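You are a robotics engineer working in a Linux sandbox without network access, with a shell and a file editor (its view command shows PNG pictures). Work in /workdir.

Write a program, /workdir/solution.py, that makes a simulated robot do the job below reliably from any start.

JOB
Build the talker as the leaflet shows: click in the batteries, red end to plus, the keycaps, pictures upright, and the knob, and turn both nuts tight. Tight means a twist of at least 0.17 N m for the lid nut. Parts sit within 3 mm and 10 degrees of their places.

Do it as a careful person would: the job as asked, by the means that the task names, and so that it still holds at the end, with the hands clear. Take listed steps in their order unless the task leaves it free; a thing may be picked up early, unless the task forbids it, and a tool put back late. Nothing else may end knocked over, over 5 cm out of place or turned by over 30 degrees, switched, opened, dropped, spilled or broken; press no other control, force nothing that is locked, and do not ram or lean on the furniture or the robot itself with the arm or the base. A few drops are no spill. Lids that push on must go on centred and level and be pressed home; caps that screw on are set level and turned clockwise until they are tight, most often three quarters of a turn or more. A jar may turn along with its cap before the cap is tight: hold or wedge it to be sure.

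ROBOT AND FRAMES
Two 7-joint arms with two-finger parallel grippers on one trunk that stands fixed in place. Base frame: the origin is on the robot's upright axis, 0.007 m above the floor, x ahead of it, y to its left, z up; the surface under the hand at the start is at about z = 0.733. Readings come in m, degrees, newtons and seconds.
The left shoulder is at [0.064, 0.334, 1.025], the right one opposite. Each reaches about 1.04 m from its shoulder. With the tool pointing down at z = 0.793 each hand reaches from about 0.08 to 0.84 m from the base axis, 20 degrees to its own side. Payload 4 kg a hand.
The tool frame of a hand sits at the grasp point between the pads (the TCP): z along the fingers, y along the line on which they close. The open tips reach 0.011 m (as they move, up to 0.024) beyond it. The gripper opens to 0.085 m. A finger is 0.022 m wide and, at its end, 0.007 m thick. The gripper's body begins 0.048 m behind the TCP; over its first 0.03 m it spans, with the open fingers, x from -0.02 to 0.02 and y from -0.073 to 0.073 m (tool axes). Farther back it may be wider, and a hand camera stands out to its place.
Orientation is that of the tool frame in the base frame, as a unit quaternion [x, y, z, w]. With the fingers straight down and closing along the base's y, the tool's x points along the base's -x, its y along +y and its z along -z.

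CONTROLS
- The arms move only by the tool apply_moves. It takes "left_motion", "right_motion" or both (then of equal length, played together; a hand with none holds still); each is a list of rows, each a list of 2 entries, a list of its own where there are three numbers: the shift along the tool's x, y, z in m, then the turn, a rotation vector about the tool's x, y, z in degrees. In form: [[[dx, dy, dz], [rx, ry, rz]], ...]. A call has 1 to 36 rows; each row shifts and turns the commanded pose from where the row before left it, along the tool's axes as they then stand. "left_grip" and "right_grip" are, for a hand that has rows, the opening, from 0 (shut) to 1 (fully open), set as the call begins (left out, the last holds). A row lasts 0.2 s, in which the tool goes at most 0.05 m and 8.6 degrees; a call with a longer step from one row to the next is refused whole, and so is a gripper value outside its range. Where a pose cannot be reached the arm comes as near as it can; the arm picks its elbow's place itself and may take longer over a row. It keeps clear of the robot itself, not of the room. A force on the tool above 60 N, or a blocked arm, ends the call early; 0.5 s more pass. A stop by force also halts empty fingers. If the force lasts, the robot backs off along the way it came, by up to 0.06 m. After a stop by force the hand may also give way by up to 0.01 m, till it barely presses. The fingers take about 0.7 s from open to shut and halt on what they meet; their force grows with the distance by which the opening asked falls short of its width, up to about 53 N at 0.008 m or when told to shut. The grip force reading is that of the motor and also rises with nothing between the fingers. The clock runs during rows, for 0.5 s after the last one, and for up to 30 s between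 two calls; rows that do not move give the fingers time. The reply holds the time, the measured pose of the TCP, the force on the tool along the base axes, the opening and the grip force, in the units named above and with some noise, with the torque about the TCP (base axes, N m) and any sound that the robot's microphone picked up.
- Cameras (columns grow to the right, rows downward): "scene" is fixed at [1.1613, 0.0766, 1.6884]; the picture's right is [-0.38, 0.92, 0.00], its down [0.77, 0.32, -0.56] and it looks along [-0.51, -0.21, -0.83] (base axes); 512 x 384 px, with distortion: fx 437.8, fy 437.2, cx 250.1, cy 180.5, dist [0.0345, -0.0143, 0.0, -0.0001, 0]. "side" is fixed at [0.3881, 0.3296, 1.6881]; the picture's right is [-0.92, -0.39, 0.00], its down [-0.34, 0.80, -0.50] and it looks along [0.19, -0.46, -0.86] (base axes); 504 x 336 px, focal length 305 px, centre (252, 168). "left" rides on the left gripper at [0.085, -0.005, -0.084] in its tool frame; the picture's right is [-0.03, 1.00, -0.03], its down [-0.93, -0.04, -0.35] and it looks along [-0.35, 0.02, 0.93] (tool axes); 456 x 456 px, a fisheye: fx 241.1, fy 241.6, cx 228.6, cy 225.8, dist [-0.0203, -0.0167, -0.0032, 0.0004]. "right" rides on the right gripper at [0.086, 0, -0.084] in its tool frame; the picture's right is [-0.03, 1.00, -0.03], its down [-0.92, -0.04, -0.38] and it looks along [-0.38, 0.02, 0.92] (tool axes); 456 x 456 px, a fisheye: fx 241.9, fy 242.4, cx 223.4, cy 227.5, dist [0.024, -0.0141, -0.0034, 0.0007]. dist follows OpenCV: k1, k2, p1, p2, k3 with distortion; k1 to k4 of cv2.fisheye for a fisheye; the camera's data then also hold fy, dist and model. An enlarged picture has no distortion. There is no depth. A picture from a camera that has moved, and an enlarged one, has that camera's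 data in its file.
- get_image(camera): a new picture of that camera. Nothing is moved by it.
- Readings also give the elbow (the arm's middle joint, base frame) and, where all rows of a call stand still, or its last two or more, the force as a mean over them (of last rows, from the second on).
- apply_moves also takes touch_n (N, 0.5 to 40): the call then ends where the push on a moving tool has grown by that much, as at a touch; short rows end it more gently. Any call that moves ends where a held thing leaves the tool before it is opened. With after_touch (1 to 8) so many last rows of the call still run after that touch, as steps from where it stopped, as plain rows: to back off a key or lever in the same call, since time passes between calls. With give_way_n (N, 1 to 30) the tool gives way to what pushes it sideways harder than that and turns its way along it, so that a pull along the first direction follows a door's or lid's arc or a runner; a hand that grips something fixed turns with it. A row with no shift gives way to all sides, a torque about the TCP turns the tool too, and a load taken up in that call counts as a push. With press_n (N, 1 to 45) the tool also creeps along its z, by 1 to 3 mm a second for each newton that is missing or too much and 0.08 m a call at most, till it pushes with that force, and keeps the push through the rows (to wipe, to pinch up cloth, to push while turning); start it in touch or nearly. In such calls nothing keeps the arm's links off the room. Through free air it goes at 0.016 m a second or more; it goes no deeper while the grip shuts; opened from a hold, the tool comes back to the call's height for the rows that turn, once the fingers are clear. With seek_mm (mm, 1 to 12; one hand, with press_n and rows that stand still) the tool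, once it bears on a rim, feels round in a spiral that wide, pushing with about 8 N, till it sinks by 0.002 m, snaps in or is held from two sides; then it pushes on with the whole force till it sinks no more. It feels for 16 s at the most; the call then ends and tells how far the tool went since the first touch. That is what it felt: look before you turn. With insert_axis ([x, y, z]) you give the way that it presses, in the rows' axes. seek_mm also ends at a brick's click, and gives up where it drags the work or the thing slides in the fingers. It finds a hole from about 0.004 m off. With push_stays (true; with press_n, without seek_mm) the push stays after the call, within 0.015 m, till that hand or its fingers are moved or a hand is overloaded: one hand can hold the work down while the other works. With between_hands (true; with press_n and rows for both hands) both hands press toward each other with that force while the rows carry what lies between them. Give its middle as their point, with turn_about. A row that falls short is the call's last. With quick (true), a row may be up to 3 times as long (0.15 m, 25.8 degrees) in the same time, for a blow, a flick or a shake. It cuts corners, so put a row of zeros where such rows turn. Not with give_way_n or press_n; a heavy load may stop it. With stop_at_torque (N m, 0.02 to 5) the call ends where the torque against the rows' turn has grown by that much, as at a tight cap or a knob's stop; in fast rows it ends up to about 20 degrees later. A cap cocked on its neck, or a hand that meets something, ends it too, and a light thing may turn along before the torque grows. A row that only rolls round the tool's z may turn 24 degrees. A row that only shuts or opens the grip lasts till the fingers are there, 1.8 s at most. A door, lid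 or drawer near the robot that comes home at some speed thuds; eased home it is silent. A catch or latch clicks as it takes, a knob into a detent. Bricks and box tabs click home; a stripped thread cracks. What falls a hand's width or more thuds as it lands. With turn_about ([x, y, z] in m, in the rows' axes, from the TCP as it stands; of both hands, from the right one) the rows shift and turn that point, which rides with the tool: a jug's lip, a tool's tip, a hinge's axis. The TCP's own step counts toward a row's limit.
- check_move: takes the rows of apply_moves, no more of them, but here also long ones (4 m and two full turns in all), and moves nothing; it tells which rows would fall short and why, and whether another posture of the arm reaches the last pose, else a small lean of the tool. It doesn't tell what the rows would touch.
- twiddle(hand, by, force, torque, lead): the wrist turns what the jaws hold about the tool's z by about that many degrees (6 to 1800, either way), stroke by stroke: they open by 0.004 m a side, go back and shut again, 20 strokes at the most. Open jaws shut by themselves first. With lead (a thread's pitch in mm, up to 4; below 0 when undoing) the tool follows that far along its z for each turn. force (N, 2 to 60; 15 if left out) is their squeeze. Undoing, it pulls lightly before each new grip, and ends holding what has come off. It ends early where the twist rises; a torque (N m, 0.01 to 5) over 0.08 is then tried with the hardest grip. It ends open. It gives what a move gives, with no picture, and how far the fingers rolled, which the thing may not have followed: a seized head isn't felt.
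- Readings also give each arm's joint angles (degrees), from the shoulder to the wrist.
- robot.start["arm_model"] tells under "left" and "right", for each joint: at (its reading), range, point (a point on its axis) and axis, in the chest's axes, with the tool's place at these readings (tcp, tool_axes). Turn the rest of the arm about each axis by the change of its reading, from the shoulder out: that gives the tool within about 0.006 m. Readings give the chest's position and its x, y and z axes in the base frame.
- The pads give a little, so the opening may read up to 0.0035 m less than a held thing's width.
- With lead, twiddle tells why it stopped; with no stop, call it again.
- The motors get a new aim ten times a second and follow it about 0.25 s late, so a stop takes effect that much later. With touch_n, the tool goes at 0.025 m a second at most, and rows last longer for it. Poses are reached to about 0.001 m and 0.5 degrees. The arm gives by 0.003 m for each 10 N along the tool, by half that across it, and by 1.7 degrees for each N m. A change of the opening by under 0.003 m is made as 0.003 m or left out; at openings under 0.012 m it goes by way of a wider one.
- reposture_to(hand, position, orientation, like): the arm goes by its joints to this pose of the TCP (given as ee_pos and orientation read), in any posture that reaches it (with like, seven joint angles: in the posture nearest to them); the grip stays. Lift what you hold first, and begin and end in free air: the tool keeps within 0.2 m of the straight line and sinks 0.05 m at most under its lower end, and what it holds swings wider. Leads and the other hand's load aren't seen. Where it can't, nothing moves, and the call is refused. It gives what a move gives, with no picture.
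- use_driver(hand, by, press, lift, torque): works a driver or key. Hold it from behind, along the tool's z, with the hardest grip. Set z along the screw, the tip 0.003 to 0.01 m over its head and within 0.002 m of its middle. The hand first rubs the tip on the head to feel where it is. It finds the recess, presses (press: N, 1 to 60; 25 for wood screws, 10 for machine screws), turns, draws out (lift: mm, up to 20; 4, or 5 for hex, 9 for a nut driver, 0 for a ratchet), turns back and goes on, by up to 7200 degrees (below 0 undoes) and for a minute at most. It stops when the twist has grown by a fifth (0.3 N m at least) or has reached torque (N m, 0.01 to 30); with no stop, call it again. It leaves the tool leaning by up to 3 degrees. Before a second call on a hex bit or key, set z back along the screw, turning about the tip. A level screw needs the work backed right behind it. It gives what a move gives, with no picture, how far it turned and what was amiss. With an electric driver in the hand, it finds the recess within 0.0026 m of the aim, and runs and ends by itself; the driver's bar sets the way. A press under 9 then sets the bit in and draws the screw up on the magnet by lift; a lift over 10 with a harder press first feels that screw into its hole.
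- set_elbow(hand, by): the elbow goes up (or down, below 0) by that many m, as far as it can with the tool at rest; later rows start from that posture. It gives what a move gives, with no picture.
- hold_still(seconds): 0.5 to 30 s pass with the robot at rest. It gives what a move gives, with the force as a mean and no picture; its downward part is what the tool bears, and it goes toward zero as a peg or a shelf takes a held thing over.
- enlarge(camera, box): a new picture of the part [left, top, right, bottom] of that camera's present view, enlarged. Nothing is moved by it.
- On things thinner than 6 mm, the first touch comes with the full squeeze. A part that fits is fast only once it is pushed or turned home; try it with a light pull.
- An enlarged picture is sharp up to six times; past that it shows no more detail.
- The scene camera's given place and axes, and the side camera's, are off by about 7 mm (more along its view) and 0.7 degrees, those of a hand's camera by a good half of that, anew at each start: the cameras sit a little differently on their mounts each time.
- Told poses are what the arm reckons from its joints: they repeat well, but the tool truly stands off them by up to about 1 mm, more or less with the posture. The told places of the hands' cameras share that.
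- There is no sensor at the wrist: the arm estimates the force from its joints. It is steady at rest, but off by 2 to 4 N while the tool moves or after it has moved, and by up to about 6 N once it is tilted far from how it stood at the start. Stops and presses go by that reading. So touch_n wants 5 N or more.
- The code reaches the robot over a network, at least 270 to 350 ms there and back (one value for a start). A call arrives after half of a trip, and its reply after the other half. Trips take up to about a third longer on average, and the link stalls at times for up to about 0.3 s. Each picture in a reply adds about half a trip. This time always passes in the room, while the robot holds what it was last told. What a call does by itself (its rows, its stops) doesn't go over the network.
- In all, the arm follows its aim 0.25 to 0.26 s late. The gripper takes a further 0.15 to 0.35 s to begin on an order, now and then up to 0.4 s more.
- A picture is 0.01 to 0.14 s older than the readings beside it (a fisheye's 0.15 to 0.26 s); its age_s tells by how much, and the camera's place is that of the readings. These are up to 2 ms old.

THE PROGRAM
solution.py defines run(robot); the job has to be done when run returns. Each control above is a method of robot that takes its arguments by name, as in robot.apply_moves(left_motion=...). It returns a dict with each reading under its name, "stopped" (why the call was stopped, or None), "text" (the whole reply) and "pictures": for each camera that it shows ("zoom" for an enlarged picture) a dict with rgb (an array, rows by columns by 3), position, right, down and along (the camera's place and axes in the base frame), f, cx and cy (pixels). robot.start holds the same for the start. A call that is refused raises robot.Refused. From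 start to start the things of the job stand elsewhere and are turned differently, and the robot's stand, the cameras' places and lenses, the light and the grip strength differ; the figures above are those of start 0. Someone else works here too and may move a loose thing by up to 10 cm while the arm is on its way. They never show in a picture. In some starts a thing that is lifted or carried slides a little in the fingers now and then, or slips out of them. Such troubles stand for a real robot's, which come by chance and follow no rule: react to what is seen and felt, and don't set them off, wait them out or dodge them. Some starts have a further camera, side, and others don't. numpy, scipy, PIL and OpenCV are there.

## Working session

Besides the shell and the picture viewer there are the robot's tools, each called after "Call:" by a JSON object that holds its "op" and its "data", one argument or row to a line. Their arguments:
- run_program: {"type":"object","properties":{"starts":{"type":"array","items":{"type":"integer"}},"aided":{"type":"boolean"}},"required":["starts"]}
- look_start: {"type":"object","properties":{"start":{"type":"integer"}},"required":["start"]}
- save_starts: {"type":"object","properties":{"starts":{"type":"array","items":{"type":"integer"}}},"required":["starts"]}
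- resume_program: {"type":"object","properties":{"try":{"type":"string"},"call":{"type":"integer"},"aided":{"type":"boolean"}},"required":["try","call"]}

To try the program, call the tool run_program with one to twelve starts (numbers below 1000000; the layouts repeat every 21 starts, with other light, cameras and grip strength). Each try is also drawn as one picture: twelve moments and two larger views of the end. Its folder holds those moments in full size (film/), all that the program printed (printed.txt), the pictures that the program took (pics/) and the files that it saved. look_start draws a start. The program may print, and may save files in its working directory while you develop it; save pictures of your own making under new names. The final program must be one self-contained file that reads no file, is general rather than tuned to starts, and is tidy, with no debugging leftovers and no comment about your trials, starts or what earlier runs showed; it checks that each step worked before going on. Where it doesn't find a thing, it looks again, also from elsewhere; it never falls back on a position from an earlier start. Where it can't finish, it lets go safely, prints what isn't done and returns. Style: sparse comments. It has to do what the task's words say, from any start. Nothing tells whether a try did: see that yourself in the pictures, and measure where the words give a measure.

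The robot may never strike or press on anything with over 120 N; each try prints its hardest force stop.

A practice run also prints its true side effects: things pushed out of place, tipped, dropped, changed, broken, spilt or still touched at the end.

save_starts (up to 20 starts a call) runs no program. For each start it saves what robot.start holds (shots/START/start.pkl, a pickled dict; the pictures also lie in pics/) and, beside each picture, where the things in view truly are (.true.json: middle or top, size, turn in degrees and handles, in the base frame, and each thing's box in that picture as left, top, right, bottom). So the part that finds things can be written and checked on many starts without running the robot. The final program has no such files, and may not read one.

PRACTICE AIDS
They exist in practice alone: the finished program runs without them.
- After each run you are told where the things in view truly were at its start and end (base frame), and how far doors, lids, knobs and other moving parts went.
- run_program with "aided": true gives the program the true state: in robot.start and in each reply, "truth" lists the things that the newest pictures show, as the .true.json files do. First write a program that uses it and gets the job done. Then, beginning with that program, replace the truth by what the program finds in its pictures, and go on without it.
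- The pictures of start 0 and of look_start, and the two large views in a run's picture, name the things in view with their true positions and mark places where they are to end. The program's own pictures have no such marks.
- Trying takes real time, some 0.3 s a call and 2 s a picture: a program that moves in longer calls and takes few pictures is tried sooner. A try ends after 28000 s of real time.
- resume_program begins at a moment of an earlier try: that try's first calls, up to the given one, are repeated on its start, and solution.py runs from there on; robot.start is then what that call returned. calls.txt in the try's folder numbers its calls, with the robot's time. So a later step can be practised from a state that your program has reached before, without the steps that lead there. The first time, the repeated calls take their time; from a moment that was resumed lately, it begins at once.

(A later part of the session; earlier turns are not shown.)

```bash
cd /workdir; wc -l src/*.py dev/*.py; cat src/10_geometry.py src/20_shapes.py
```

```text
   141 src/10_geometry.py
   196 src/20_shapes.py
   241 src/30_vision.py
   251 src/40_arm.py
    60 src/50_parts.py
   171 src/60_bench.py
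   119 src/70_plan.py
   203 src/80_job.py
    50 dev/cal.py
    27 dev/cal2.py
    66 dev/dbg.py
     2 dev/fix0.py
    49 dev/load.py
    24 dev/m1.py
    22 dev/m2.py
     9 dev/m3.py
     9 dev/m4.py
    30 dev/m5.py
    37 dev/m6.py
     8 dev/m7.py
    32 dev/maps.py
    23 dev/maps2.py
    93 dev/meas.py
    58 dev/p1.py
    18 dev/t1.py
    16 dev/t2.py
    13 dev/t3.py
    13 dev/t3b.py
     6 dev/t4.py
     8 dev/t5.py
    15 dev/t6.py
    13 dev/t7.py
    55 dev/x1.py
    96 dev/x2.py
    69 dev/x3.py
    66 dev/x4.py
    80 dev/x5.py
    76 dev/x6.py
     6 dev/x7.py
     8 dev/x8.py
    24 dev/x9.py
  2503 total
"""Builds the talker. Lengths are in mm, angles in degrees, poses are 4x4 matrices."""
import contextlib
import functools
import itertools
from collections import namedtuple

import cv2
import numpy as np
from numpy.linalg import inv, norm
from scipy import ndimage
from scipy.spatial import ConvexHull, KDTree
from scipy.spatial.transform import Rotation


class Trouble(Exception):
    """A step did not work."""


# ---------------------------------------------------------------- geometry

UP = np.array([0.0, 0.0, 1.0])
FLIP = np.diag([1.0, -1.0, -1.0, 1.0])


def frame(place=(0, 0, 0), axes=None):
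    pose = np.eye(4)
    pose[:3, 3] = place
    if axes is not None:
        pose[:3, :3] = axes
    return pose


def flat(x=0.0, y=0.0, z=0.0, yaw=0.0):
    c, s = np.cos(np.radians(yaw)), np.sin(np.radians(yaw))
    return np.array([[c, -s, 0, x], [s, c, 0, y], [0, 0, 1, z], [0, 0, 0, 1]])


def turned(x=0.0, y=0.0, z=0.0):
    return frame(axes=cv2.Rodrigues(np.radians([x, y, z]))[0])


def nudge(six):
    return frame(six[:3]) @ turned(*six[3:])


def six_of(pose):
    return np.r_[pose[:3, 3], Rotation.from_matrix(pose[:3, :3]).as_rotvec(degrees=True)]


def moved(pose, points):
    return np.asarray(points, float) @ pose[:3, :3].T + pose[:3, 3]


def raised(pose, height):
    return flat(z=height) @ pose


def wrap(angle, period=360):
    return (angle + period / 2) % period - period / 2


def bearing(vector):
    return np.degrees(np.arctan2(vector[1], vector[0]))


def yaw_of(pose):
    return bearing(pose[:3, 0])


def tilt_of(pose):
    return np.degrees(np.arccos(np.clip(pose[2, 2], -1, 1)))


def levelled(pose, height):
    return flat(*pose[:2, 3], height, yaw_of(pose))


def apart(a, b):
    return norm(a[:2, 3] - b[:2, 3])


def unit(vectors):
    return vectors / (norm(vectors, axis=-1, keepdims=True) + 1e-12)


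def block(x, y, width, depth, bottom, top):
    return np.array([[x - width / 2, y - depth / 2, bottom], [x + width / 2, y + depth / 2, top]])


def corners(box):
    return np.array(list(itertools.product(*box.T)))


def bounds_of(boxes):
    return np.array([np.min(boxes, (0, 1)), np.max(boxes, (0, 1))])


def grown(boxes, margin):
    return [box + np.outer((-1, 1), np.broadcast_to(margin, 3)) for box in boxes]


def lattice(low, high, gap):
    ticks = [np.linspace(a, b, int(np.ceil((b - a) / gap)) + 1) for a, b in zip(low, high)]
    return np.stack(np.meshgrid(*ticks), -1).reshape(-1, len(ticks))


def crossing(points, ray, box):
    """Where rays from the points enter and leave a box, in lengths of the ray."""
    a, b = (box[:, None] - points) / (ray + 1e-9)
    return np.minimum(a, b).max(1), np.maximum(a, b).min(1)


def hidden(points, eye, boxes):
    """Tells for each point whether a box lies between it and the eye."""
    out = np.zeros(len(points), bool)
    for box in boxes:
        enter, leave = crossing(points, eye - points, box)
        out |= np.maximum(enter, 0.003) < np.minimum(leave, 1)
    return out


def overlap(pose, boxes, tops):
    """By how much boxes at that pose would have to rise to clear the tops of things."""
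    local, depth = moved(inv(pose), tops), -np.inf
    enter, leave = crossing(local, -pose[2, :3], bounds_of(boxes))
    local = local[enter < leave]
    for box in boxes:
        enter, leave = crossing(local, -pose[2, :3], box)
        depth = leave[enter < leave].max(initial=depth)
    return depth


class Area:
    """The convex outline of points as seen from above, with a margin round it."""

    def __init__(self, points, margin=0.0):
        ring = [margin * flat(yaw=angle)[:2, 0] for angle in range(0, 360, 20)]
        self.sides = ConvexHull((points[:, None, :2] + ring).reshape(-1, 2)).equations

    def depth(self, points):
        return -(points[..., :2] @ self.sides[:, :2].T + self.sides[:, 2]).max(-1)
# ---------------------------------------------------------------- shapes of the parts
# An edge sample is a place, a tangent and a shade: +1 where the side to the
# tangent's left is the brighter one, -1 where it is the darker, 0 where unknown.

def line(a, b, z, gap, shade=0):
    a, b = np.array([*a, z], float), np.array([*b, z], float)
    count = max(1, int(norm(b - a) / gap))
    share = (np.arange(count)[:, None] + 0.8) / (count + 0.6)
    return np.c_[a + share * (b - a), np.tile([*unit(b - a), shade], (count, 1))]


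def polygon(points, z, gap, shade=0):
    sides = zip(points, np.roll(points, -1, 0))
    return np.vstack([line(a, b, z, gap, shade) for a, b in sides])


def oblong(x, y, width, depth, z, gap, shade=0, corner=0.0):
    points = np.array([(-1, -1), (1, -1), (1, 1), (-1, 1)]) * (width / 2, depth / 2) + (x, y)
    sides = [(a, b, corner * unit(b - a)) for a, b in zip(points, np.roll(points, -1, 0))]
    return np.vstack([line(a + cut, b - cut, z, gap, shade) for a, b, cut in sides])


def octagon(width, depth, cut, z, gap):
    x, y = width / 2, depth / 2
    half = np.array([(x - cut, -y), (x, cut - y), (x, y - cut), (x - cut, y)])
    return polygon([*half, *-half], z, gap)


def circle(x, y, size, z, count, shade=0, flutes=0, swell=0.0):
    angle = (np.arange(count) + 0.5) * 2 * np.pi / count
    out = np.c_[np.cos(angle), np.sin(angle), 0 * angle]
    radius = (size / 2 + swell * np.cos(flutes * angle))[:, None]
    slope = (-swell * flutes * np.sin(flutes * angle))[:, None]
    tangent = unit(radius * np.cross(UP, out) + slope * out)
    return np.c_[radius * out + (x, y, z), tangent, np.full(count, shade)]


def drum(x, y, size, bottom, top):
    return [block(x, y, size * a, size * b, bottom, top)
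            for a, b in ((0.92, 0.38), (0.71, 0.71), (0.38, 0.92))]


def walls(width, depth, thickness, top):
    return [wall for side in (-1, 1) for wall in (
        block(side * (width - thickness) / 2, 0, thickness, depth, 0, top),
        block(0, side * (depth - thickness) / 2, width, thickness, 0, top))]


class Shape:
    """Edges to look for; marks are those that tell the part and its turn at a glance."""

    def __init__(self, size, face, marks, edges, solids, period=360):
        self.size, self.face, self.solids, self.period = size, face, solids, period
        self.round, self.big = period < 90, size[0] > 100
        self.radius = size[0] / 2 if self.round else np.hypot(*size) / 2
        self.footprint = corners(block(0, 0, *size, 0, 0))[::2]
        self.marks, self.edges = np.vstack(marks), np.vstack([*marks, *edges])
        self.tops = np.vstack([lattice((*low[:2], high[2]), high, 6) for low, high in solids])
        self.bounds = bounds_of(solids)
        self.rest = -self.bounds[0, 2]

    def seen_from(self, eye, coarse=False):
        edges = self.marks if coarse else self.edges
        return edges[~hidden(edges[:, :3], eye, self.solids)]

    def joined(self, other, pose):
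        """This shape with another one built into it."""
        def placed(edges):
            edges = edges[:0] if other.round else edges
            return np.c_[moved(pose, edges[:, :3]), edges[:, 3:6] @ pose[:3, :3].T, edges[:, 6]]

        thin = slice(None, None, 1 if other.big else 5)
        return Shape(self.size, pose[2, 3] + other.face if other.big else self.face,
                     [self.marks, placed(other.marks[thin])],
                     [self.edges[len(self.marks):], placed(other.edges[len(other.marks):][thin])],
                     self.solids + [box + pose[:3, 3] for box in other.solids])


class Cell(Shape):
    """A battery along x, red end ahead; its outline depends on the point of view."""

    def __init__(self):
        super().__init__((50.5, 14.2), 0.0, [np.zeros((0, 7))], [],
                         [block(0, 0, 49.7, 14.2, -3, 3), block(0, 0, 49.7, 7, -7.1, 7.1)])

    def seen_from(self, eye, coarse=False):
        middle = np.arctan2(eye[2], eye[1])
        half = np.arccos(self.rest / max(np.hypot(eye[1], eye[2]), 8))
        rows = []
        for angle in (middle - half, middle + half):
            y, z = 6.73 * np.cos(angle), 6.73 * np.sin(angle)
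            rows += [(x, y, z, 1, 0, 0, 0) for x in np.arange(-23, 23, 2.0)]
        arcs = [(10.35, 7.1, 0.75, 1), (23.0, 7.1, 0.75, 0)]
        arcs.append((-24.85, 6.45, 1.8, 0) if eye[0] < -45 else (-24.5, 7.1, 0.75, 0))
        if eye[0] > 45:
            arcs.append((24.85, 2.6, 1.9, 0))
        for x, radius, span, shade in arcs:
            for angle in middle + np.linspace(-span, span, 18) * half:
                c, s = np.cos(angle), np.sin(angle)
                rows.append((x, radius * c, radius * s, 0, -s, c, shade))
        return np.array(rows)


# Each key: its switch on the board, the shade of its picture, the picture's outline.
KEYS = {
    'more': ((-54, 25), -1, [(0, 13.2), (-9.1, 3.6), (-3.15, 3.6), (-3.15, -4.85), (3.15, -4.85),
                             (3.15, 3.6), (9.1, 3.6)]),
    'drink': ((0, 25), 1, [(7.2, 13.5), (1.8, 13.2), (-0.1, 8.5), (-6.8, 8.5), (-4.4, -5.25),
                           (4.4, -5.25), (6.8, 8.5), (1.4, 8.5), (2.9, 11.9), (7.2, 12.2)]),
    'eat': ((54, 25), -1, [(8.7, 12.2), (7.4, 13.4), (-0.9, 5.2), (-0.2, 4.8), (-10.05, 4.8),
                           (-9.4, 1.1), (-7.2, -2.05), (-3.9, -4.15), (0, -4.9), (3.9, -4.15),
                           (7.2, -2.05), (9.4, 1.1), (10.05, 4.8), (1.3, 4.8)]),
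    'yes': ((-54, -25), 1, [(10.6, 10.05), (7.8, 12.4), (-2.45, -0.05), (-7.3, 4.9), (-9.9, 2.35),
                            (-3.6, -4.1), (-1.0, -4.1)]),
    'no': ((0, -25), 1, [(-5.95, 12.45), (-8.45, 9.9), (-2.55, 4), (-8.45, -1.9), (-5.95, -4.45),
                         (0, 1.4), (5.95, -4.45), (8.45, -1.9), (2.55, 4), (8.45, 9.9),
                         (5.95, 12.45), (0, 6.6)]),
    'help': ((54, -25), -1, [(-2.85, 13.55), (-1.35, 0.8), (1.35, 0.8), (2.85, 13.55)]),
}
SWITCHES = [key[0] for key in KEYS.values()]
BOARD_Y = -30.0
WINDOWS = [(x, y + BOARD_Y) for x, y in SWITCHES]
SLOTS = [(-26.7, 58.0), (29.2, 58.0)]
STUDS = [(-94.0, -12.0), (94.0, -12.0)]
RING, SHAFT = (-78.8, 58.0), (80.0, 58.0)


def keycap_shape(name):
    _, shade, picture = KEYS[name]
    marks = [polygon(1.007 * np.array(picture), 16, 0.7, shade),
             oblong(0, 0, 36.1, 36.1, 14.25, 3, corner=3.5)]
    if name == 'help':
        marks.append(circle(0, -3.25, 4.8, 16, 20, shade))
    edges = [oblong(0, 0, 33.1, 33.1, 15.9, 2.5, corner=2.5),
             oblong(0, 0, 41.1, 41.1, 1.45, 2.5, corner=2.5)]
    solids = [block(0, 0, size, size, 0, top) for size, top in ((40.8, 1.3), (35.8, 14.2), (33, 15.8))]
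    return Shape((41, 41), 16, marks, edges, solids)


def case_shape():
    arm, bar = 3.85, 1.25
    plus = np.array([(arm, -bar), (arm, bar), (bar, bar), (bar, arm), (-bar, arm), (-bar, bar),
                     (-arm, bar), (-arm, -bar), (-bar, -bar), (-bar, -arm), (bar, -arm), (bar, -bar)])
    marks = [octagon(215.8, 179.8, 7.05, 13, 5), oblong(0, 0, 208.5, 172.5, 13, 6, corner=8),
             oblong(0, 0, 208.5, 172.5, 6.25, 6, corner=8),
             circle(*RING, 28.9, 12.6, 20), oblong(*SHAFT, 17.6, 17.6, 21.8, 2, corner=1),
             oblong(1.1, 58, 111.2, 21.6, 10.35, 4, -1, corner=1)]
    edges = [circle(x, y, 9.3, 11.6, 10) for x in (-72, 72) for y in (12, -72)]
    for x, y in SLOTS:
        edges += [oblong(x - 18.65, y, 7.7, 2.5, 10.35, 1.2, 1),
                  polygon(plus + (x + 18.65, y), 10.35, 2)]
    edges.append(circle(*SHAFT, 3.5, 43, 10))
    solids = [block(0, 0, 208, 172, 0, 6.1), *walls(215.6, 179.6, 3.4, 12.8), *drum(*RING, 28.6, 0, 12.4),
              block(*SHAFT, 17.6, 17.6, 0, 21.6), block(*SHAFT, 6, 6, 0, 42.8),
              block(1.1, 58, 111, 21.4, 0, 10.2), block(-27, -30, 5, 5, 0, 19), block(27, 8, 5, 5, 0, 19)]
    for stud in STUDS:
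        edges += [circle(*stud, 11.9, 27.5, 16), circle(*stud, 4.05, 40.2, 10)]
        solids += [block(*stud, 11, 11, 0, 27.3), block(*stud, 6, 6, 0, 40)]
    solids += [block(x, 58, width, 20, 0, 21) for x, width in ((-54, 3), (1.2, 5), (56.5, 3))]
    return Shape((216, 180), 13, marks, edges, solids)


def board_shape():
    marks = [oblong(0, 0, 160, 100, 2, 8, corner=4), oblong(27, 0, 14, 14, 2.6, 1.5),
             circle(-27, 0, 6, 2, 14), circle(27, 38, 6, 2, 14)]
    edges, solids = [], [block(0, 0, 160, 100, 0, 1.8)]
    for x, y in SWITCHES:
        marks += [oblong(x, y, 28.1, 28.1, 2, 4, corner=4), oblong(x, y, 6.2, 6.2, 18.2, 3, 1)]
        edges.append(oblong(x, y, 15.6, 15.6, 11.8, 4, corner=1))
        solids += [block(x, y, 15.6, 15.6, 0, 11.8), block(x, y, 6.2, 6.2, 0, 18.2)]
    return Shape((160, 100), 2, marks, edges, solids)


def lid_shape():
    grille = [(i, j) for i in range(-3, 4) for j in range(-3, 4) if i * i + j * j in (0, 8, 9)]
    marks = [oblong(0, 0, 215.4, 179.5, 19.6, 8, corner=9), circle(*SHAFT, 8.3, 19.6, 16, -1),
             oblong(0, 28, 76, 14, 36.4, 3, corner=4)]
    marks += [oblong(x, y, 38.3, 38.3, 19.6, 5, corner=1) for x, y in WINDOWS]
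    edges = [circle(x, y, 6.7, 19.6, 12) for x, y in STUDS]
    edges += [circle(-79 + 5.4 * i, 58 + 5.4 * j, 2.8, 19.6, 4, -1) for i, j in grille]
    bars = [(0, 52, 215, 75.4), (0, -82, 215, 15.4), (0, -30, 147, 11.5), (-27, -30, 15.5, 89),
            (27, -30, 15.5, 89), (-90.4, -30, 34.3, 89), (90.4, -30, 34.3, 89)]
    solids = [block(*bar, 15, 19.4) for bar in bars]
    solids += [*walls(215.2, 179.3, 3, 19.4), block(0, 28, 75.6, 13.6, 19, 36.6)]
    return Shape((216, 180), 19.6, marks, edges, solids)


CASE, BOARD, LID, CELL = case_shape(), board_shape(), lid_shape(), Cell()
KEYCAPS = {name: keycap_shape(name) for name in KEYS}
SPEAKER = Shape((38, 38), 21, [circle(0, 0, 33.85, 21, 60, -1), circle(0, 0, 38, 20.3, 30)], [],
                drum(0, 0, 38, 0, 20.2), period=0)
NUT = Shape((24, 24), 12, [circle(0, 0, 22.85, 11.9, 72, 0, 18, 0.35), circle(0, 0, 6.6, 12, 28, -1)], [],
            drum(0, 0, 24, 0, 11.7), period=20)
KNOB = Shape((26, 26), 17, [circle(0, 0, 23.7, 17, 72, 0, 12, 0.45),
                            circle(0, 0, 25.0, 16.3, 72, 0, 12, 0.45)], [],
             drum(0, 0, 26, 0, 16.2), period=30)
```

```bash
cd /workdir; cat src/30_vision.py
```

```text
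# ---------------------------------------------------------------- fitting shapes to pictures

FOUND, CONFIRMED = 0.6, 0.45  # shares of a shape's edges that have to fit
SEATED = (5, 5, 0.02, 0.02, 0.02, 10)
LYING = (5, 5, 1.0, 0.02, 0.02, 10)
LOOSE = (5, 5, 3.0, 3, 3, 10)


class View:
    """An enlarged picture with its camera; screens are (pose, boxes) that hide things in it."""

    def __init__(self, picture, mount_error, screens=()):
        self.told = camera_pose(picture)
        self.pose = self.told @ mount_error
        self.focal = picture['f']
        self.centre = np.array([picture['cx'], picture['cy']]) - 0.5
        self.rgb = np.asarray(picture['rgb'], np.uint8)
        self.size = np.array(self.rgb.shape[1::-1])
        self.screens = list(screens)
        self.image = cv2.GaussianBlur(16 * np.sqrt(self.rgb + np.float32(10)), (0, 0), 0.9)
        self.blurred = functools.cache(lambda ratio: cv2.GaussianBlur(self.image, (0, 0), ratio / 2))
        self.grain = np.median(norm(np.diff(self.image[::4], axis=1), axis=2))

    @property
    def eye(self):
        return self.pose[:3, 3]

    def project(self, points):
        local = (points - self.eye) @ self.pose[:3, :3]
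        return local[..., :2] / np.maximum(local[..., 2:], 1) * self.focal + self.centre

    def pixel_size(self, point):
        return abs((point - self.eye) @ self.pose[:3, 2]) / self.focal

    def shows(self, points):
        spots = self.project(points)
        clear = ((spots > 3) & (spots < self.size - 4)).all(1)
        for pose, boxes in self.screens:
            clear &= ~hidden(moved(inv(pose), points), moved(inv(pose), self.eye), boxes)
        return clear

    def flatten(self, points, image):
        """Samples the image at a grid of points; also tells which of them are in clear view."""
        clear = np.zeros(self.rgb.shape[:2], np.uint8)
        clear[2:-2, 2:-2] = 1
        for pose, boxes in self.screens:
            for box in boxes:
                hull = cv2.convexHull(self.project(moved(pose, corners(box))).astype(np.int32))
                cv2.fillConvexPoly(clear, hull, 0)
        spots = self.project(points).astype(np.float32)
        return (cv2.remap(image, spots, None, cv2.INTER_LINEAR, borderMode=cv2.BORDER_REPLICATE),
                cv2.remap(clear, spots, None, cv2.INTER_NEAREST) > 0)

    def edge_field(self, plane, half, step):
        """Edge directions on a plane: two channels without their sense, two from dark to bright."""
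        ticks = np.arange(-half, half + 1) * step
        x, y = np.meshgrid(ticks, ticks)
        ratio = step / self.pixel_size(plane[:3, 3])
        image = self.blurred(round(ratio)) if ratio > 1.5 else self.image
        patch, clear = self.flatten(moved(plane, np.dstack([x, y, 0 * x])), image)
        gy, gx = np.gradient(patch, axis=(0, 1))
        power = (gx * gx + gy * gy).sum(2)
        floor = max(9 * np.median(power), 2.0 * min(ratio, 3)) + 0.15 * cv2.dilate(power, np.ones((5, 5)))
        lx, ly = gx.sum(2), gy.sum(2)
        length = np.sqrt(lx * lx + ly * ly + 3 * floor)
        field = np.array([(gx * gx - gy * gy).sum(2) / (power + floor),
                          2 * (gx * gy).sum(2) / (power + floor), lx / length, ly / length])
        return (field * clear).astype(np.float32)

    def search(self, shape, guess, reach, turns, step, coarse=True, count=1):
        """Slides and turns the shape in its own plane; gives the best scores with their poses."""
        plane = guess @ flat(z=shape.face)
        half, slide = int(1.25 * shape.radius / step) + 2, int(np.ceil(reach / step))
        field = self.edge_field(plane, half + slide, step)
        eye = moved(inv(plane), self.eye)
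        best, best_turn = np.zeros((2, 2 * slide + 1, 2 * slide + 1), np.float32)
        for turn in turns:
            pose = guess @ flat(yaw=turn)
            edges = shape.seen_from(moved(inv(pose), self.eye), coarse)
            if len(edges) < 12:
                continue
            points = moved(inv(plane) @ pose, [edges[:, :3], edges[:, :3] + 0.1 * edges[:, 3:6]])
            points = eye[:2] + (points[..., :2] - eye[:2]) * eye[2] / (eye[2] - points[..., 2:])
            tx, ty = unit(points[1] - points[0]).T
            shade = edges[:, 6]
            weights = np.c_[(ty * ty - tx * tx) * (shade == 0), -2 * tx * ty * (shade == 0),
                            -ty * shade, tx * shade]
            cells = np.clip(np.rint(points[0] / step).astype(int) + half, 0, 2 * half)
            stamp = np.zeros((4, 2 * half + 1, 2 * half + 1), np.float32)
            np.add.at(stamp, (slice(None), cells[:, 1], cells[:, 0]), weights.T / len(edges))
            scores = sum(cv2.matchTemplate(*pair, cv2.TM_CCORR) for pair in zip(field, stamp))
            best_turn[scores > best] = turn
            best = np.maximum(best, scores)
        found = []
        for _ in range(count):
            _, score, _, cell = cv2.minMaxLoc(best)
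            turn = float(best_turn[cell[::-1]])
            found.append((score, guess @ flat(*(np.array(cell) - slide) * step, 0, turn)))
            cv2.circle(best, cell, half // 2, 0, -1)
        return found

    def match(self, shape, pose, reach):
        """Pairs the shape's visible edge samples with the nearest edges in the picture."""
        edges = shape.seen_from(moved(inv(pose), self.eye))
        edges = edges[self.shows(moved(pose, edges[:, :3]))]
        if len(edges) < 12:
            return np.zeros((0, 7)), np.zeros((0, 2)), np.zeros((0, 2)), edges
        spots = self.project(moved(pose, edges[:, :3]))
        along = unit(self.project(moved(pose, edges[:, :3] + 0.1 * edges[:, 3:6])) - spots)
        across = np.c_[along[:, 1], -along[:, 0]]
        ticks = np.arange(-reach - 1, reach + 1.1, 0.5)
        probes = spots[:, None] + ticks[:, None] * across[:, None]
        lanes = [sampled(self.image, probes + side * along[:, None]) for side in (-1.5, 0, 1.5)]
        profile, askew = sum(lanes) / 3, norm(lanes[2] - lanes[0], axis=2)[:, 2:-2]
        slope = profile[:, 2:] - profile[:, :-2]
        strength = norm(slope, axis=2) * (slope.sum(2) * edges[:, 6:] >= 0)
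        before, here, after = strength[:, :-2], strength[:, 1:-1], strength[:, 2:]
        least = max(1.5, 2.5 * self.grain)
        merit = np.minimum(here, 5 * least) * np.exp(-1.4 * (ticks[2:-2] / reach) ** 2)
        merit *= (here >= before) & (here > after) & (here > least) & (askew < 1.2 * here)
        found = merit.max(1) > 0
        pick = np.arange(len(edges)), merit.argmax(1)
        bend = before[pick] - 2 * here[pick] + after[pick] - 1e-6
        offset = ticks[2:-2][pick[1]] + 0.25 * (before[pick] - after[pick]) / bend
        targets = spots + across * offset[:, None]
        return edges[found], targets[found], across[found], edges

    def refine(self, shape, guess, slack):
        """Gives the share of the visible edges that fit, and the fitted pose."""
        pivot = flat(z=shape.face)
        change = np.zeros(6)

        def pose_of(six):
            return guess @ pivot @ nudge(six) @ inv(pivot)

        for reach in (4, 2.5, 2):
            edges, targets, across, visible = self.match(shape, pose_of(change), reach)
            if len(edges) < 30:
                return 0.0, guess

            def misfit(six):
                return ((self.project(moved(pose_of(six), edges[:, :3])) - targets) * across).sum(1)

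            change = robust_fit(misfit, change, slack, reach / 3)
        fitting = edges[abs(misfit(change)) < (1.0 if shape.big else 1.6)]
        share, telling = len(fitting) / len(visible), np.count_nonzero(visible[:, 6])
        if telling and not shape.big:
            share = min(share, np.count_nonzero(fitting[:, 6]) / telling + 0.15)
        return share * self.has_colours(shape, pose_of(change)), pose_of(change)

    def has_colours(self, shape, pose):
        if shape is not CELL:
            return True
        spots = self.project(moved(pose, [[(x, y, 6) for y in (-4, 0, 4)] for x in (17, 3, -17)]))
        red = (sampled(self.image, spots) @ (1, -0.5, -0.5)).max(1)
        return red[0] > max(red[1:]) + 25

    def locate(self, shape, guess, reach, swing, slack=LYING):
        """Finds the shape within reach and swing of a guess; gives the fit's share and the pose."""
        pixel = self.pixel_size(guess[:3, 3])
        step = max(shape.radius / (80 if shape.big else 32), pixel)
        swing = min(swing, shape.period / 2)
        pose = guess
        for coarse in (True, False):
            angle = np.degrees(1.8 * step / shape.radius)
            turns = np.linspace(-swing, swing, 2 * int(np.ceil(swing / angle)) + 1)
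            pose = self.search(shape, pose, reach, turns, step, coarse)[0][1]
            reach, step = 3 * step, max(step / 3, pixel)
            swing = swing if shape.round else min(swing, angle)
        return best_of(self.refine(shape, start, slack) for start in (pose, guess))

    def hunt(self, shape, height):
        """Looks all over the picture for a shape that lies at that height."""
        step = 4.0 if shape.big else shape.radius / 16 + 0.1
        turns = [0] if shape.round else np.arange(0, shape.period, 4 if shape.big else 9)
        leads = []
        for x, y in itertools.product((-80, 110, 300, 490), (-480, -290, -95, 95, 290, 480)):
            middle = flat(self.eye[0] + x, self.eye[1] + y, height)
            leads += self.search(shape, middle, 98, turns, step, count=1 if shape.big else 2)
        leads.sort(key=lambda lead: -lead[0])
        fit = best_of(self.locate(shape, pose, 4 * step, 10) for _, pose in leads[:6])
        return fit if shape.big else best_of(self.locate(shape, fit[1] @ flat(yaw=turn), 12, 10)
                                             for turn in (0, 90, 180, 270))

    def at_height(self, pose, height):
        """The pose shifted along the line of sight."""
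        ray = self.eye - pose[:3, 3]
        return frame(ray * (height - pose[2, 3]) / ray[2]) @ pose

    def gauge(self, shape, guess, depth):
        """Fits a big shape whose height is known only to within that depth."""
        return best_of(self.locate(shape, self.at_height(guess, guess[2, 3] + z), 8, 3, (9, 9, 9, 1, 1, 9))
                       for z in range(-depth, depth + 1, 4))


def best_of(fits):
    return max(fits, key=lambda fit: fit[0])


def sampled(image, spots):
    return cv2.remap(np.asarray(image, np.float32), spots.astype(np.float32), None, cv2.INTER_CUBIC,
                     borderMode=cv2.BORDER_REPLICATE).clip(0)


def camera_pose(picture):
    axes = np.array([picture['right'], picture['down'], picture['along']]).T
    return frame(np.array(picture['position']) * 1000, Rotation.from_matrix(axes).as_matrix())


def robust_fit(misfit, start, slack, scale):
    """Gauss-Newton steps that discount outliers; slack is each unknown's expected size."""
    values, prior = np.array(start, float), 1 / np.square(np.array(slack, float))
    for _ in range(4):
        error = misfit(values)
        slopes = np.array([(misfit(values + 1e-3 * axis) - error) * 1e3
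                           for axis in np.eye(len(values))])
        weighted = slopes / (1 + (error / scale) ** 2) ** 2
        values -= np.linalg.solve(weighted @ slopes.T + np.diag(prior),
                                  weighted @ error + prior * values)
    return values


def fit_mount(sightings, shape):
    """From fits of one still shape in several views: the camera's mount error and the pose."""
    matches = [(view, *view.match(shape, pose, 2)[:3]) for view, pose in sightings]
    first = sightings[0][1]
    guess = flat(*first[:3, 3], yaw_of(first))

    def misfit(values):
        errors = []
        for (view, edges, targets, across), sag in zip(matches, values[12:].reshape(-1, 3)):
            view.pose = frame(sag) @ view.told @ nudge(values[:6])
            spots = view.project(moved(guess @ nudge(values[6:12]), edges[:, :3]))
            errors.append(((spots - targets) * across).sum(1))
        return np.concatenate(errors)

    slack = [4, 4, 9, 0.5, 0.5, 0.5, 20, 20, 20, 0.05, 0.05, 5] + [0.25] * 3 * len(matches)
    values = np.zeros(len(slack))
    for scale in (100, 3, 0.7):
        values = robust_fit(misfit, values, slack, scale)
    return nudge(values[:6]), guess @ nudge(values[6:12]), abs(values[12:]).max()
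```

```bash
cd /workdir; cat src/40_arm.py src/50_parts.py
```

```text
# ---------------------------------------------------------------- the arms

UPPER_ARM, FOREARM, HAND = 420.8, 314.4, 309.5
OPEN = 85.0
STILL = [[0, 0, 0], [0, 0, 0]]


def tool(place, spin, tilt=0.0):
    """Fingers down and camera toward spin, then the fingers tilted toward the camera's side."""
    return flat(*place, spin) @ FLIP @ turned(y=tilt)


def spin_and_lean(pose):
    lean = unit(np.cross(pose[:3, 2], UP)) * (180 - tilt_of(pose))
    spin = yaw_of(turned(*-lean) @ pose)
    return spin, moved(flat(yaw=-spin), lean)


def tip_depth(width):
    return np.sqrt(57.5 ** 2 - (width / 2 - 5.5) ** 2) - 33


def finger_boxes(width):
    half, tip = width / 2, tip_depth(width)
    boxes = [block(0, 0, 40, width + 62, -80, tip - 52)]
    for side in (-1, 1):
        boxes += [block(0, side * (half + 3.5), 22, 7, tip - 7, tip),
                  block(0, side * (half + 7), 22, 14, tip - 39, tip - 7),
                  block(0, side * (half + 16), 30, 32, tip - 52, tip - 37)]
    return boxes


def hand_boxes(width):
    return [*finger_boxes(width), block(0, 0, 76, 90, -135, -78), block(72, 0, 86, 70, -140, -62),
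            block(-50, 0, 30, 60, -135, -85), block(32, 0, 166, 100, -330, -135)]


def wrist_of(poses):
    return poses[..., :3, 3] - HAND * poses[..., :3, 2]


def rows_of(poses):
    changes = np.array([six_of(inv(a) @ b) for a, b in zip(poses, poses[1:])])
    return (changes.reshape(-1, 2, 3) / [[1000], [1]]).tolist()


def fisheye_spots(picture, camera, points):
    local = moved(inv(camera), points)
    off = np.hypot(local[..., 0], local[..., 1]) + 1e-9
    angle = np.arctan2(off, local[..., 2])
    bent = angle * np.polyval([*picture['dist'][::-1], 1], angle ** 2)
    return (local[..., :2] * (bent / off)[..., None] * (picture['f'], picture['fy'])
            + (picture['cx'], picture['cy']))


class Arm:
    def __init__(self, robot, side):
        self.robot, self.side = robot, side
        self.sign = 1 if side == 'right' else -1
        self.shoulder = 1000 * np.array(robot.start['chest position']) + (60, -330 * self.sign, 0)
        self.read(robot.start)
        self.aim = self.pose
        self.lens = robot.get_image(camera=side)['pictures'][side]
        self.mount = inv(self.pose) @ camera_pose(self.lens)
        self.mount_error = np.eye(4)
        self.parked = tool((340, -270 * self.sign, 960), 0)
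        self.load = self.held = None
        self.clicked = False

    def read(self, reply):
        def reading(name):
            return np.array(reply[f'{self.side}_{name}'])

        self.pose = frame(1000 * reading('ee_pos'), Rotation.from_quat(reading('orientation')).as_matrix())
        self.width, self.joints = 1000 * float(reading('width')), reading('joint angles')
        return reply

    def heading(self, point):
        return bearing(point[:2] - self.shoulder[:2])

    def drawn_in(self, pose, distance):
        return flat(*distance * unit(self.shoulder[:2] - wrist_of(pose)[:2])) @ pose

    def posture(self, poses):
        """The joint angles in radians, as the right arm counts them, with the elbow straight up."""
        x, y, z = (wrist_of(poses) - self.shoulder).T
        cosine = (x * x + y * y + z * z - UPPER_ARM ** 2 - FOREARM ** 2) / (2 * UPPER_ARM * FOREARM)
        swing, elbow = np.arctan2(y, x), np.arccos(np.clip(cosine, -1, 1))
        lift = (np.arctan2(np.hypot(x, y), z)
                - np.arctan2(FOREARM * np.sin(elbow), UPPER_ARM + FOREARM * np.cos(elbow)))
        hand = Rotation.from_euler('zy', -np.array([swing, lift + elbow]).T).as_matrix() @ poses[..., :3, :3]
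        return np.array([swing, lift, 0 * x, elbow, -np.arctan2(hand[..., 1, 2], hand[..., 0, 2]),
                         np.arccos(hand[..., 2, 2]), np.arctan2(hand[..., 2, 1], hand[..., 2, 0])])

    def strain(self, poses, airspace):
        """How ill tool poses suit the arm: infinite out of reach, high where a joint leaves the
        airspace or where the hand comes near the forearm's line, at which the wrist flips over."""
        swing, lift, _, elbow, twist, bend, roll = self.posture(poses)
        wrist = wrist_of(poses)
        span = norm(wrist - self.shoulder, axis=-1)
        swing = swing - FOREARM * np.sin(elbow) * np.sin(roll / 3) / span
        joint = self.shoulder[:2] + (UPPER_ARM * np.sin(lift) * np.array([np.cos(swing), np.sin(swing)])).T
        outside = -np.minimum(airspace.depth(joint), airspace.depth(wrist))
        slack = np.degrees(np.arccos(poses[..., 2, 2].clip(-1)) - lift - elbow)
        twist, bend, roll = np.degrees(np.abs([twist, bend, roll]))
        excess = np.array([2 * (roll - 130), 3 * (span - 695), 5 * (outside - 30), 8 * (12 - slack)])
        reached = (330 < span) & (span < 722) & (twist < 75) & (12 < bend) & (bend < 112) & (roll < 160)
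        return np.where(reached, roll / 8 + excess.clip(0).sum(0), np.inf)

    def joints_for(self, pose):
        return np.degrees(self.posture(pose)) * np.resize((self.sign, 1), 7)

    def is_twisted(self):
        """Tells whether the wrist has flipped over or the elbow has sunk to one side."""
        sunk = (self.joints[2] + self.joints[6] / 3) * np.sin(np.radians(self.joints[1]))
        return abs(self.joints[4] - self.joints_for(self.pose)[4]) > 90 or abs(sunk) > 30

    def reposture(self, pose):
        self.read(self.robot.reposture_to(
            hand=self.side, position=list(pose[:3, 3] / 1000), like=list(self.joints_for(pose)),
            orientation=list(Rotation.from_matrix(pose[:3, :3]).as_quat())))
        self.aim = self.pose

    def steps(self, start, end, speed):
        """Poses on the way: the wrist swings about the shoulder and rolls without passing its stop."""
        def values(pose):
            spin, lean = spin_and_lean(pose)
            way = (wrist_of(pose) - self.shoulder)[:2]
            return [bearing(way), norm(way), bearing(way) + wrap(spin - bearing(way)), pose[2, 3], *lean]

        def pose_of(heading, radius, spin, height, *lean):
            wrist = self.shoulder + radius * flat(yaw=heading)[:3, 0]
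            pose = flat(*wrist, spin) @ turned(*lean) @ FLIP @ flat(z=HAND)
            return raised(pose, height - pose[2, 3])

        way = abs(np.subtract(values(end), values(start)))
        for count in itertools.count(int(max(5 * norm(end[:3, 3] - start[:3, 3]) / speed, way[2] / 8.4)) + 2):
            poses = [pose_of(*step) for step in np.linspace(values(start), values(end), count)]
            if (norm(rows_of(poses), axis=2) < (0.049, 8.5)).all():
                return poses[1:]

    def play(self, rows, width=None, **options):
        options[f'{self.side}_motion'] = rows
        if width is not None:
            options[f'{self.side}_grip'] = float(np.clip(width / OPEN, 0, 1))
        reply = self.read(self.robot.apply_moves(**options))
        self.clicked |= any(word in str(reply.get('heard')) for word in ('snap', 'click'))
        lag = six_of(inv(self.aim) @ self.pose)
        lost = reply['stopped'] or 'press_n' in options or norm(lag[:3]) > 3 or norm(lag[3:]) > 2
        self.aim = self.pose if lost else self.aim @ nudge(0.25 * lag)
        return reply

    def move(self, *targets, speed=240, rest=1, **options):
        poses = [self.aim]
        for target in targets:
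            poses += self.steps(poses[-1], target, speed)
        poses += [poses[-1]] * rest
        for first in range(0, len(poses) - 1, 36):
            part = poses[first:first + 37]
            self.aim = part[-1]
            reply = self.play(rows_of(part), **options)
            if reply['stopped']:
                break
        return reply

    def go(self, *targets, **options):
        """A move through free air, which has to arrive."""
        stopped = self.move(*targets, **options)['stopped']
        if stopped or norm(self.pose[:3, 3] - targets[-1][:3, 3]) > 15:
            raise Trouble(f'the {self.side} hand did not arrive: {stopped}')

    def lower(self, *targets):
        """Goes down gently; tells how far above the last target the hand came to rest."""
        self.move(*targets, touch_n=8, rest=0)
        return self.pose[2, 3] - targets[-1][2, 3]

    def press(self, force, **options):
        return self.play([STILL] * 6, press_n=force, insert_axis=list(-self.pose[2, :3]), **options)

    def grip(self, width):
        return self.play([STILL], width)

    def twiddle(self, angle):
        """One stroke on a nut, which ends with open fingers; tells whether it was stopped."""
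        reply = self.read(self.robot.twiddle(hand=self.side, by=angle, lead=1.0, torque=0.08))
        self.aim = self.pose
        return bool(reply['stopped'])

    def rise(self, height=45):
        """After a press the motors aim too deep, so that a first move up can fall short."""
        target = raised(self.pose, height)
        self.move(target)
        if self.pose[2, 3] < target[2, 3] - 6:
            self.move(target)

    def let_go(self, gap):
        self.grip(self.width + 2 * gap)
        self.load = None
        self.rise()

    def screens(self):
        fingers = [(self.pose, finger_boxes(self.width))]
        return fingers + ([(self.pose @ self.held, grown(self.load.part.shape.solids, 1))] if self.load else [])

    def look(self, point, radius):
        """An enlarged picture of a ball in space."""
        camera = self.pose @ self.mount @ self.mount_error
        ray = unit(point - camera[:3, 3])
        side = unit(np.cross(ray, camera[:3, 1]))
        rim = point + radius * np.array([side, -side, np.cross(ray, side), np.cross(side, ray)])
        spots = fisheye_spots(self.lens, camera, rim)
        size = self.lens['rgb'].shape[0]
        half = int(np.clip(np.ptp(spots, axis=0).max() / 2, size / 12, size / 3))
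        left, top = np.clip(spots.mean(0), half + 20, size - half - 20).astype(int) - half
        picture = self.enlarge((left, top, left + 2 * half, top + 2 * half))
        return View(picture, self.mount_error, self.screens())

    def find(self, part, guess, slack):
        view = self.look(moved(guess, part.shape.face * UP), part.shape.radius + 16)
        share, pose = view.locate(part.shape, guess, 10, 10, slack)
        if share < CONFIRMED:
            raise Trouble(f'the {part.name} is not where it was expected')
        return pose

    def find_load(self):
        self.held = inv(self.pose) @ self.find(self.load.part, self.pose @ self.held, LOOSE)

    def enlarge(self, box):
        box = np.clip(box, 0, self.lens['rgb'].shape[0]).astype(int).tolist()
        return self.robot.enlarge(camera=self.side, box=box)['pictures']['zoom']

    def scan(self):
        """One wide, sharp picture, pasted together from enlarged ones at one exposure."""
        tile, focal, centre = 380, 760.0, np.array([760.0, 400 - 960 * self.mount[0, 2]])
        whole = self.robot.get_image(camera=self.side)['pictures'][self.side]
        rgb = np.zeros((3 * tile, 4 * tile, 3), np.uint8)
        for top, left in itertools.product(range(0, 3 * tile, tile), range(0, 4 * tile, tile)):
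            rows, columns = np.mgrid[top:top + tile, left:left + tile]
            slopes = (np.dstack([columns, rows]) + 0.5 - centre) / focal
            spots = fisheye_spots(whole, np.eye(4), np.dstack([slopes, np.ones_like(rows)]))
            part = self.enlarge([*spots.min((0, 1)) - 2, *spots.max((0, 1)) + 3])
            sharp = sampled(part['rgb'], slopes * part['f'] + (part['cx'], part['cy']) - 0.5)
            gain = np.median((sampled(whole['rgb'], spots - 0.5) + 1) / (sharp + 1), (0, 1))
            rgb[rows, columns] = np.clip(sharp * gain, 0, 255)
        return View(dict(whole, rgb=rgb, f=focal, cx=centre[0], cy=centre[1]),
                    self.mount_error, self.screens())

    def viewpoint(self, point, distance, spin, tilt):
        """The tool pose whose camera looks at the point from that distance."""
        pose = tool((0, 0, 0), spin, tilt)
        return frame(point - moved(pose @ self.mount, (0, 0, distance))) @ pose
# ---------------------------------------------------------------- the parts and how to hold them

TILTS = (0, 8, -8, 15, -15, 22, -22, 29, -29, 36, 43, 50)
SEAT_GAP, PICK_GAP = 2.5, 6.0
STROKE = 50  # the fingers can turn a nut this far without meeting a keycap
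BOARD_SEAT, LID_SEAT = flat(0, BOARD_Y, 11.7), flat(z=12.4)

Grasp = namedtuple('Grasp', 'pose width spin tilt')


def grasps(tip, width, spins, spots=((0, 0),)):
    """Tool poses in the part's frame, with the fingers' lowest corners at the height tip."""
    found = []
    for spot, spin, tilt in itertools.product(spots, spins, TILTS):
        heel = 11 * np.sin(np.radians(tilt))
        pose = flat(*spot, tip, spin) @ tool((heel, 0, abs(heel)), 0, tilt) @ flat(z=-tip_depth(width))
        found.append(Grasp(pose, width, spin, tilt))
    return found


class Part:
    """Its seat is a pose in the case; higher than entry above that it touches nothing."""

    def __init__(self, name, shape, grasps, seat=None, entry=0, steepest=0, clicks=False):
        self.name, self.shape, self.grasps = name, shape, grasps
        self.seat, self.entry, self.steepest, self.clicks = seat, entry, steepest, clicks
        self.pose = self.seatable = None

    @property
    def tops(self):
        return moved(self.pose, self.shape.tops)

    def goes_in_with(self, grasp, tops):
        return (abs(grasp.tilt) <= self.steepest and (self.shape is not NUT or grasp.spin % 180 == 0)
                and overlap(self.seat @ grasp.pose, hand_boxes(grasp.width + 2 * SEAT_GAP), tops) < 0)


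def empty_case():
    return Part('case', CASE, grasps(7.5, 3.7, (0, 180), list(itertools.product((-50, 0, 50), (-88, 88))))
                + grasps(7.5, 3.7, (90, 270), list(itertools.product((-106, 106), (-55, 22)))))


def parts_in_order():
    sides, around = range(0, 360, 90), range(0, 360, 30)
    cell = grasps(-4.6, 14.1, (0, 180)) + grasps(-5.4, 49.7, (90, 270))
    handle = grasps(28.5, 14, (0, 180), [(0, 28)]) + grasps(24, 76, (90, 270), [(0, 28)])
    parts = [
        *(Part('battery', CELL, cell, flat(*slot, 17.45), entry=14, steepest=15, clicks=True) for slot in SLOTS),
        Part('speaker', SPEAKER, grasps(10, 38, around), flat(*RING, 5.9), entry=10, steepest=36),
        Part('board', BOARD, grasps(4, 15.6, sides, SWITCHES[1::3]), BOARD_SEAT, entry=11, steepest=29),
        *(Part(f'{name} keycap', KEYCAPS[name], grasps(3.5, 36, sides), BOARD_SEAT @ flat(*switch, 12.3),
               entry=9, steepest=15, clicks=True) for name, switch in zip(KEYS, SWITCHES)),
        Part('lid', LID, handle, LID_SEAT, entry=24, steepest=43),
        *(Part('nut', NUT, grasps(3, 24, around), flat(*stud, 34, STROKE / 2), entry=10) for stud in STUDS),
        Part('knob', KNOB, grasps(4.5, 25.5, around), flat(*SHAFT, 33), entry=13, steepest=22, clicks=True)]
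    tops = CASE.tops
    for part in parts:
        part.seatable = np.array([part.goes_in_with(grasp, tops) for grasp in part.grasps])
        tops = np.vstack([tops, moved(part.seat, part.shape.tops)])
    return parts
```

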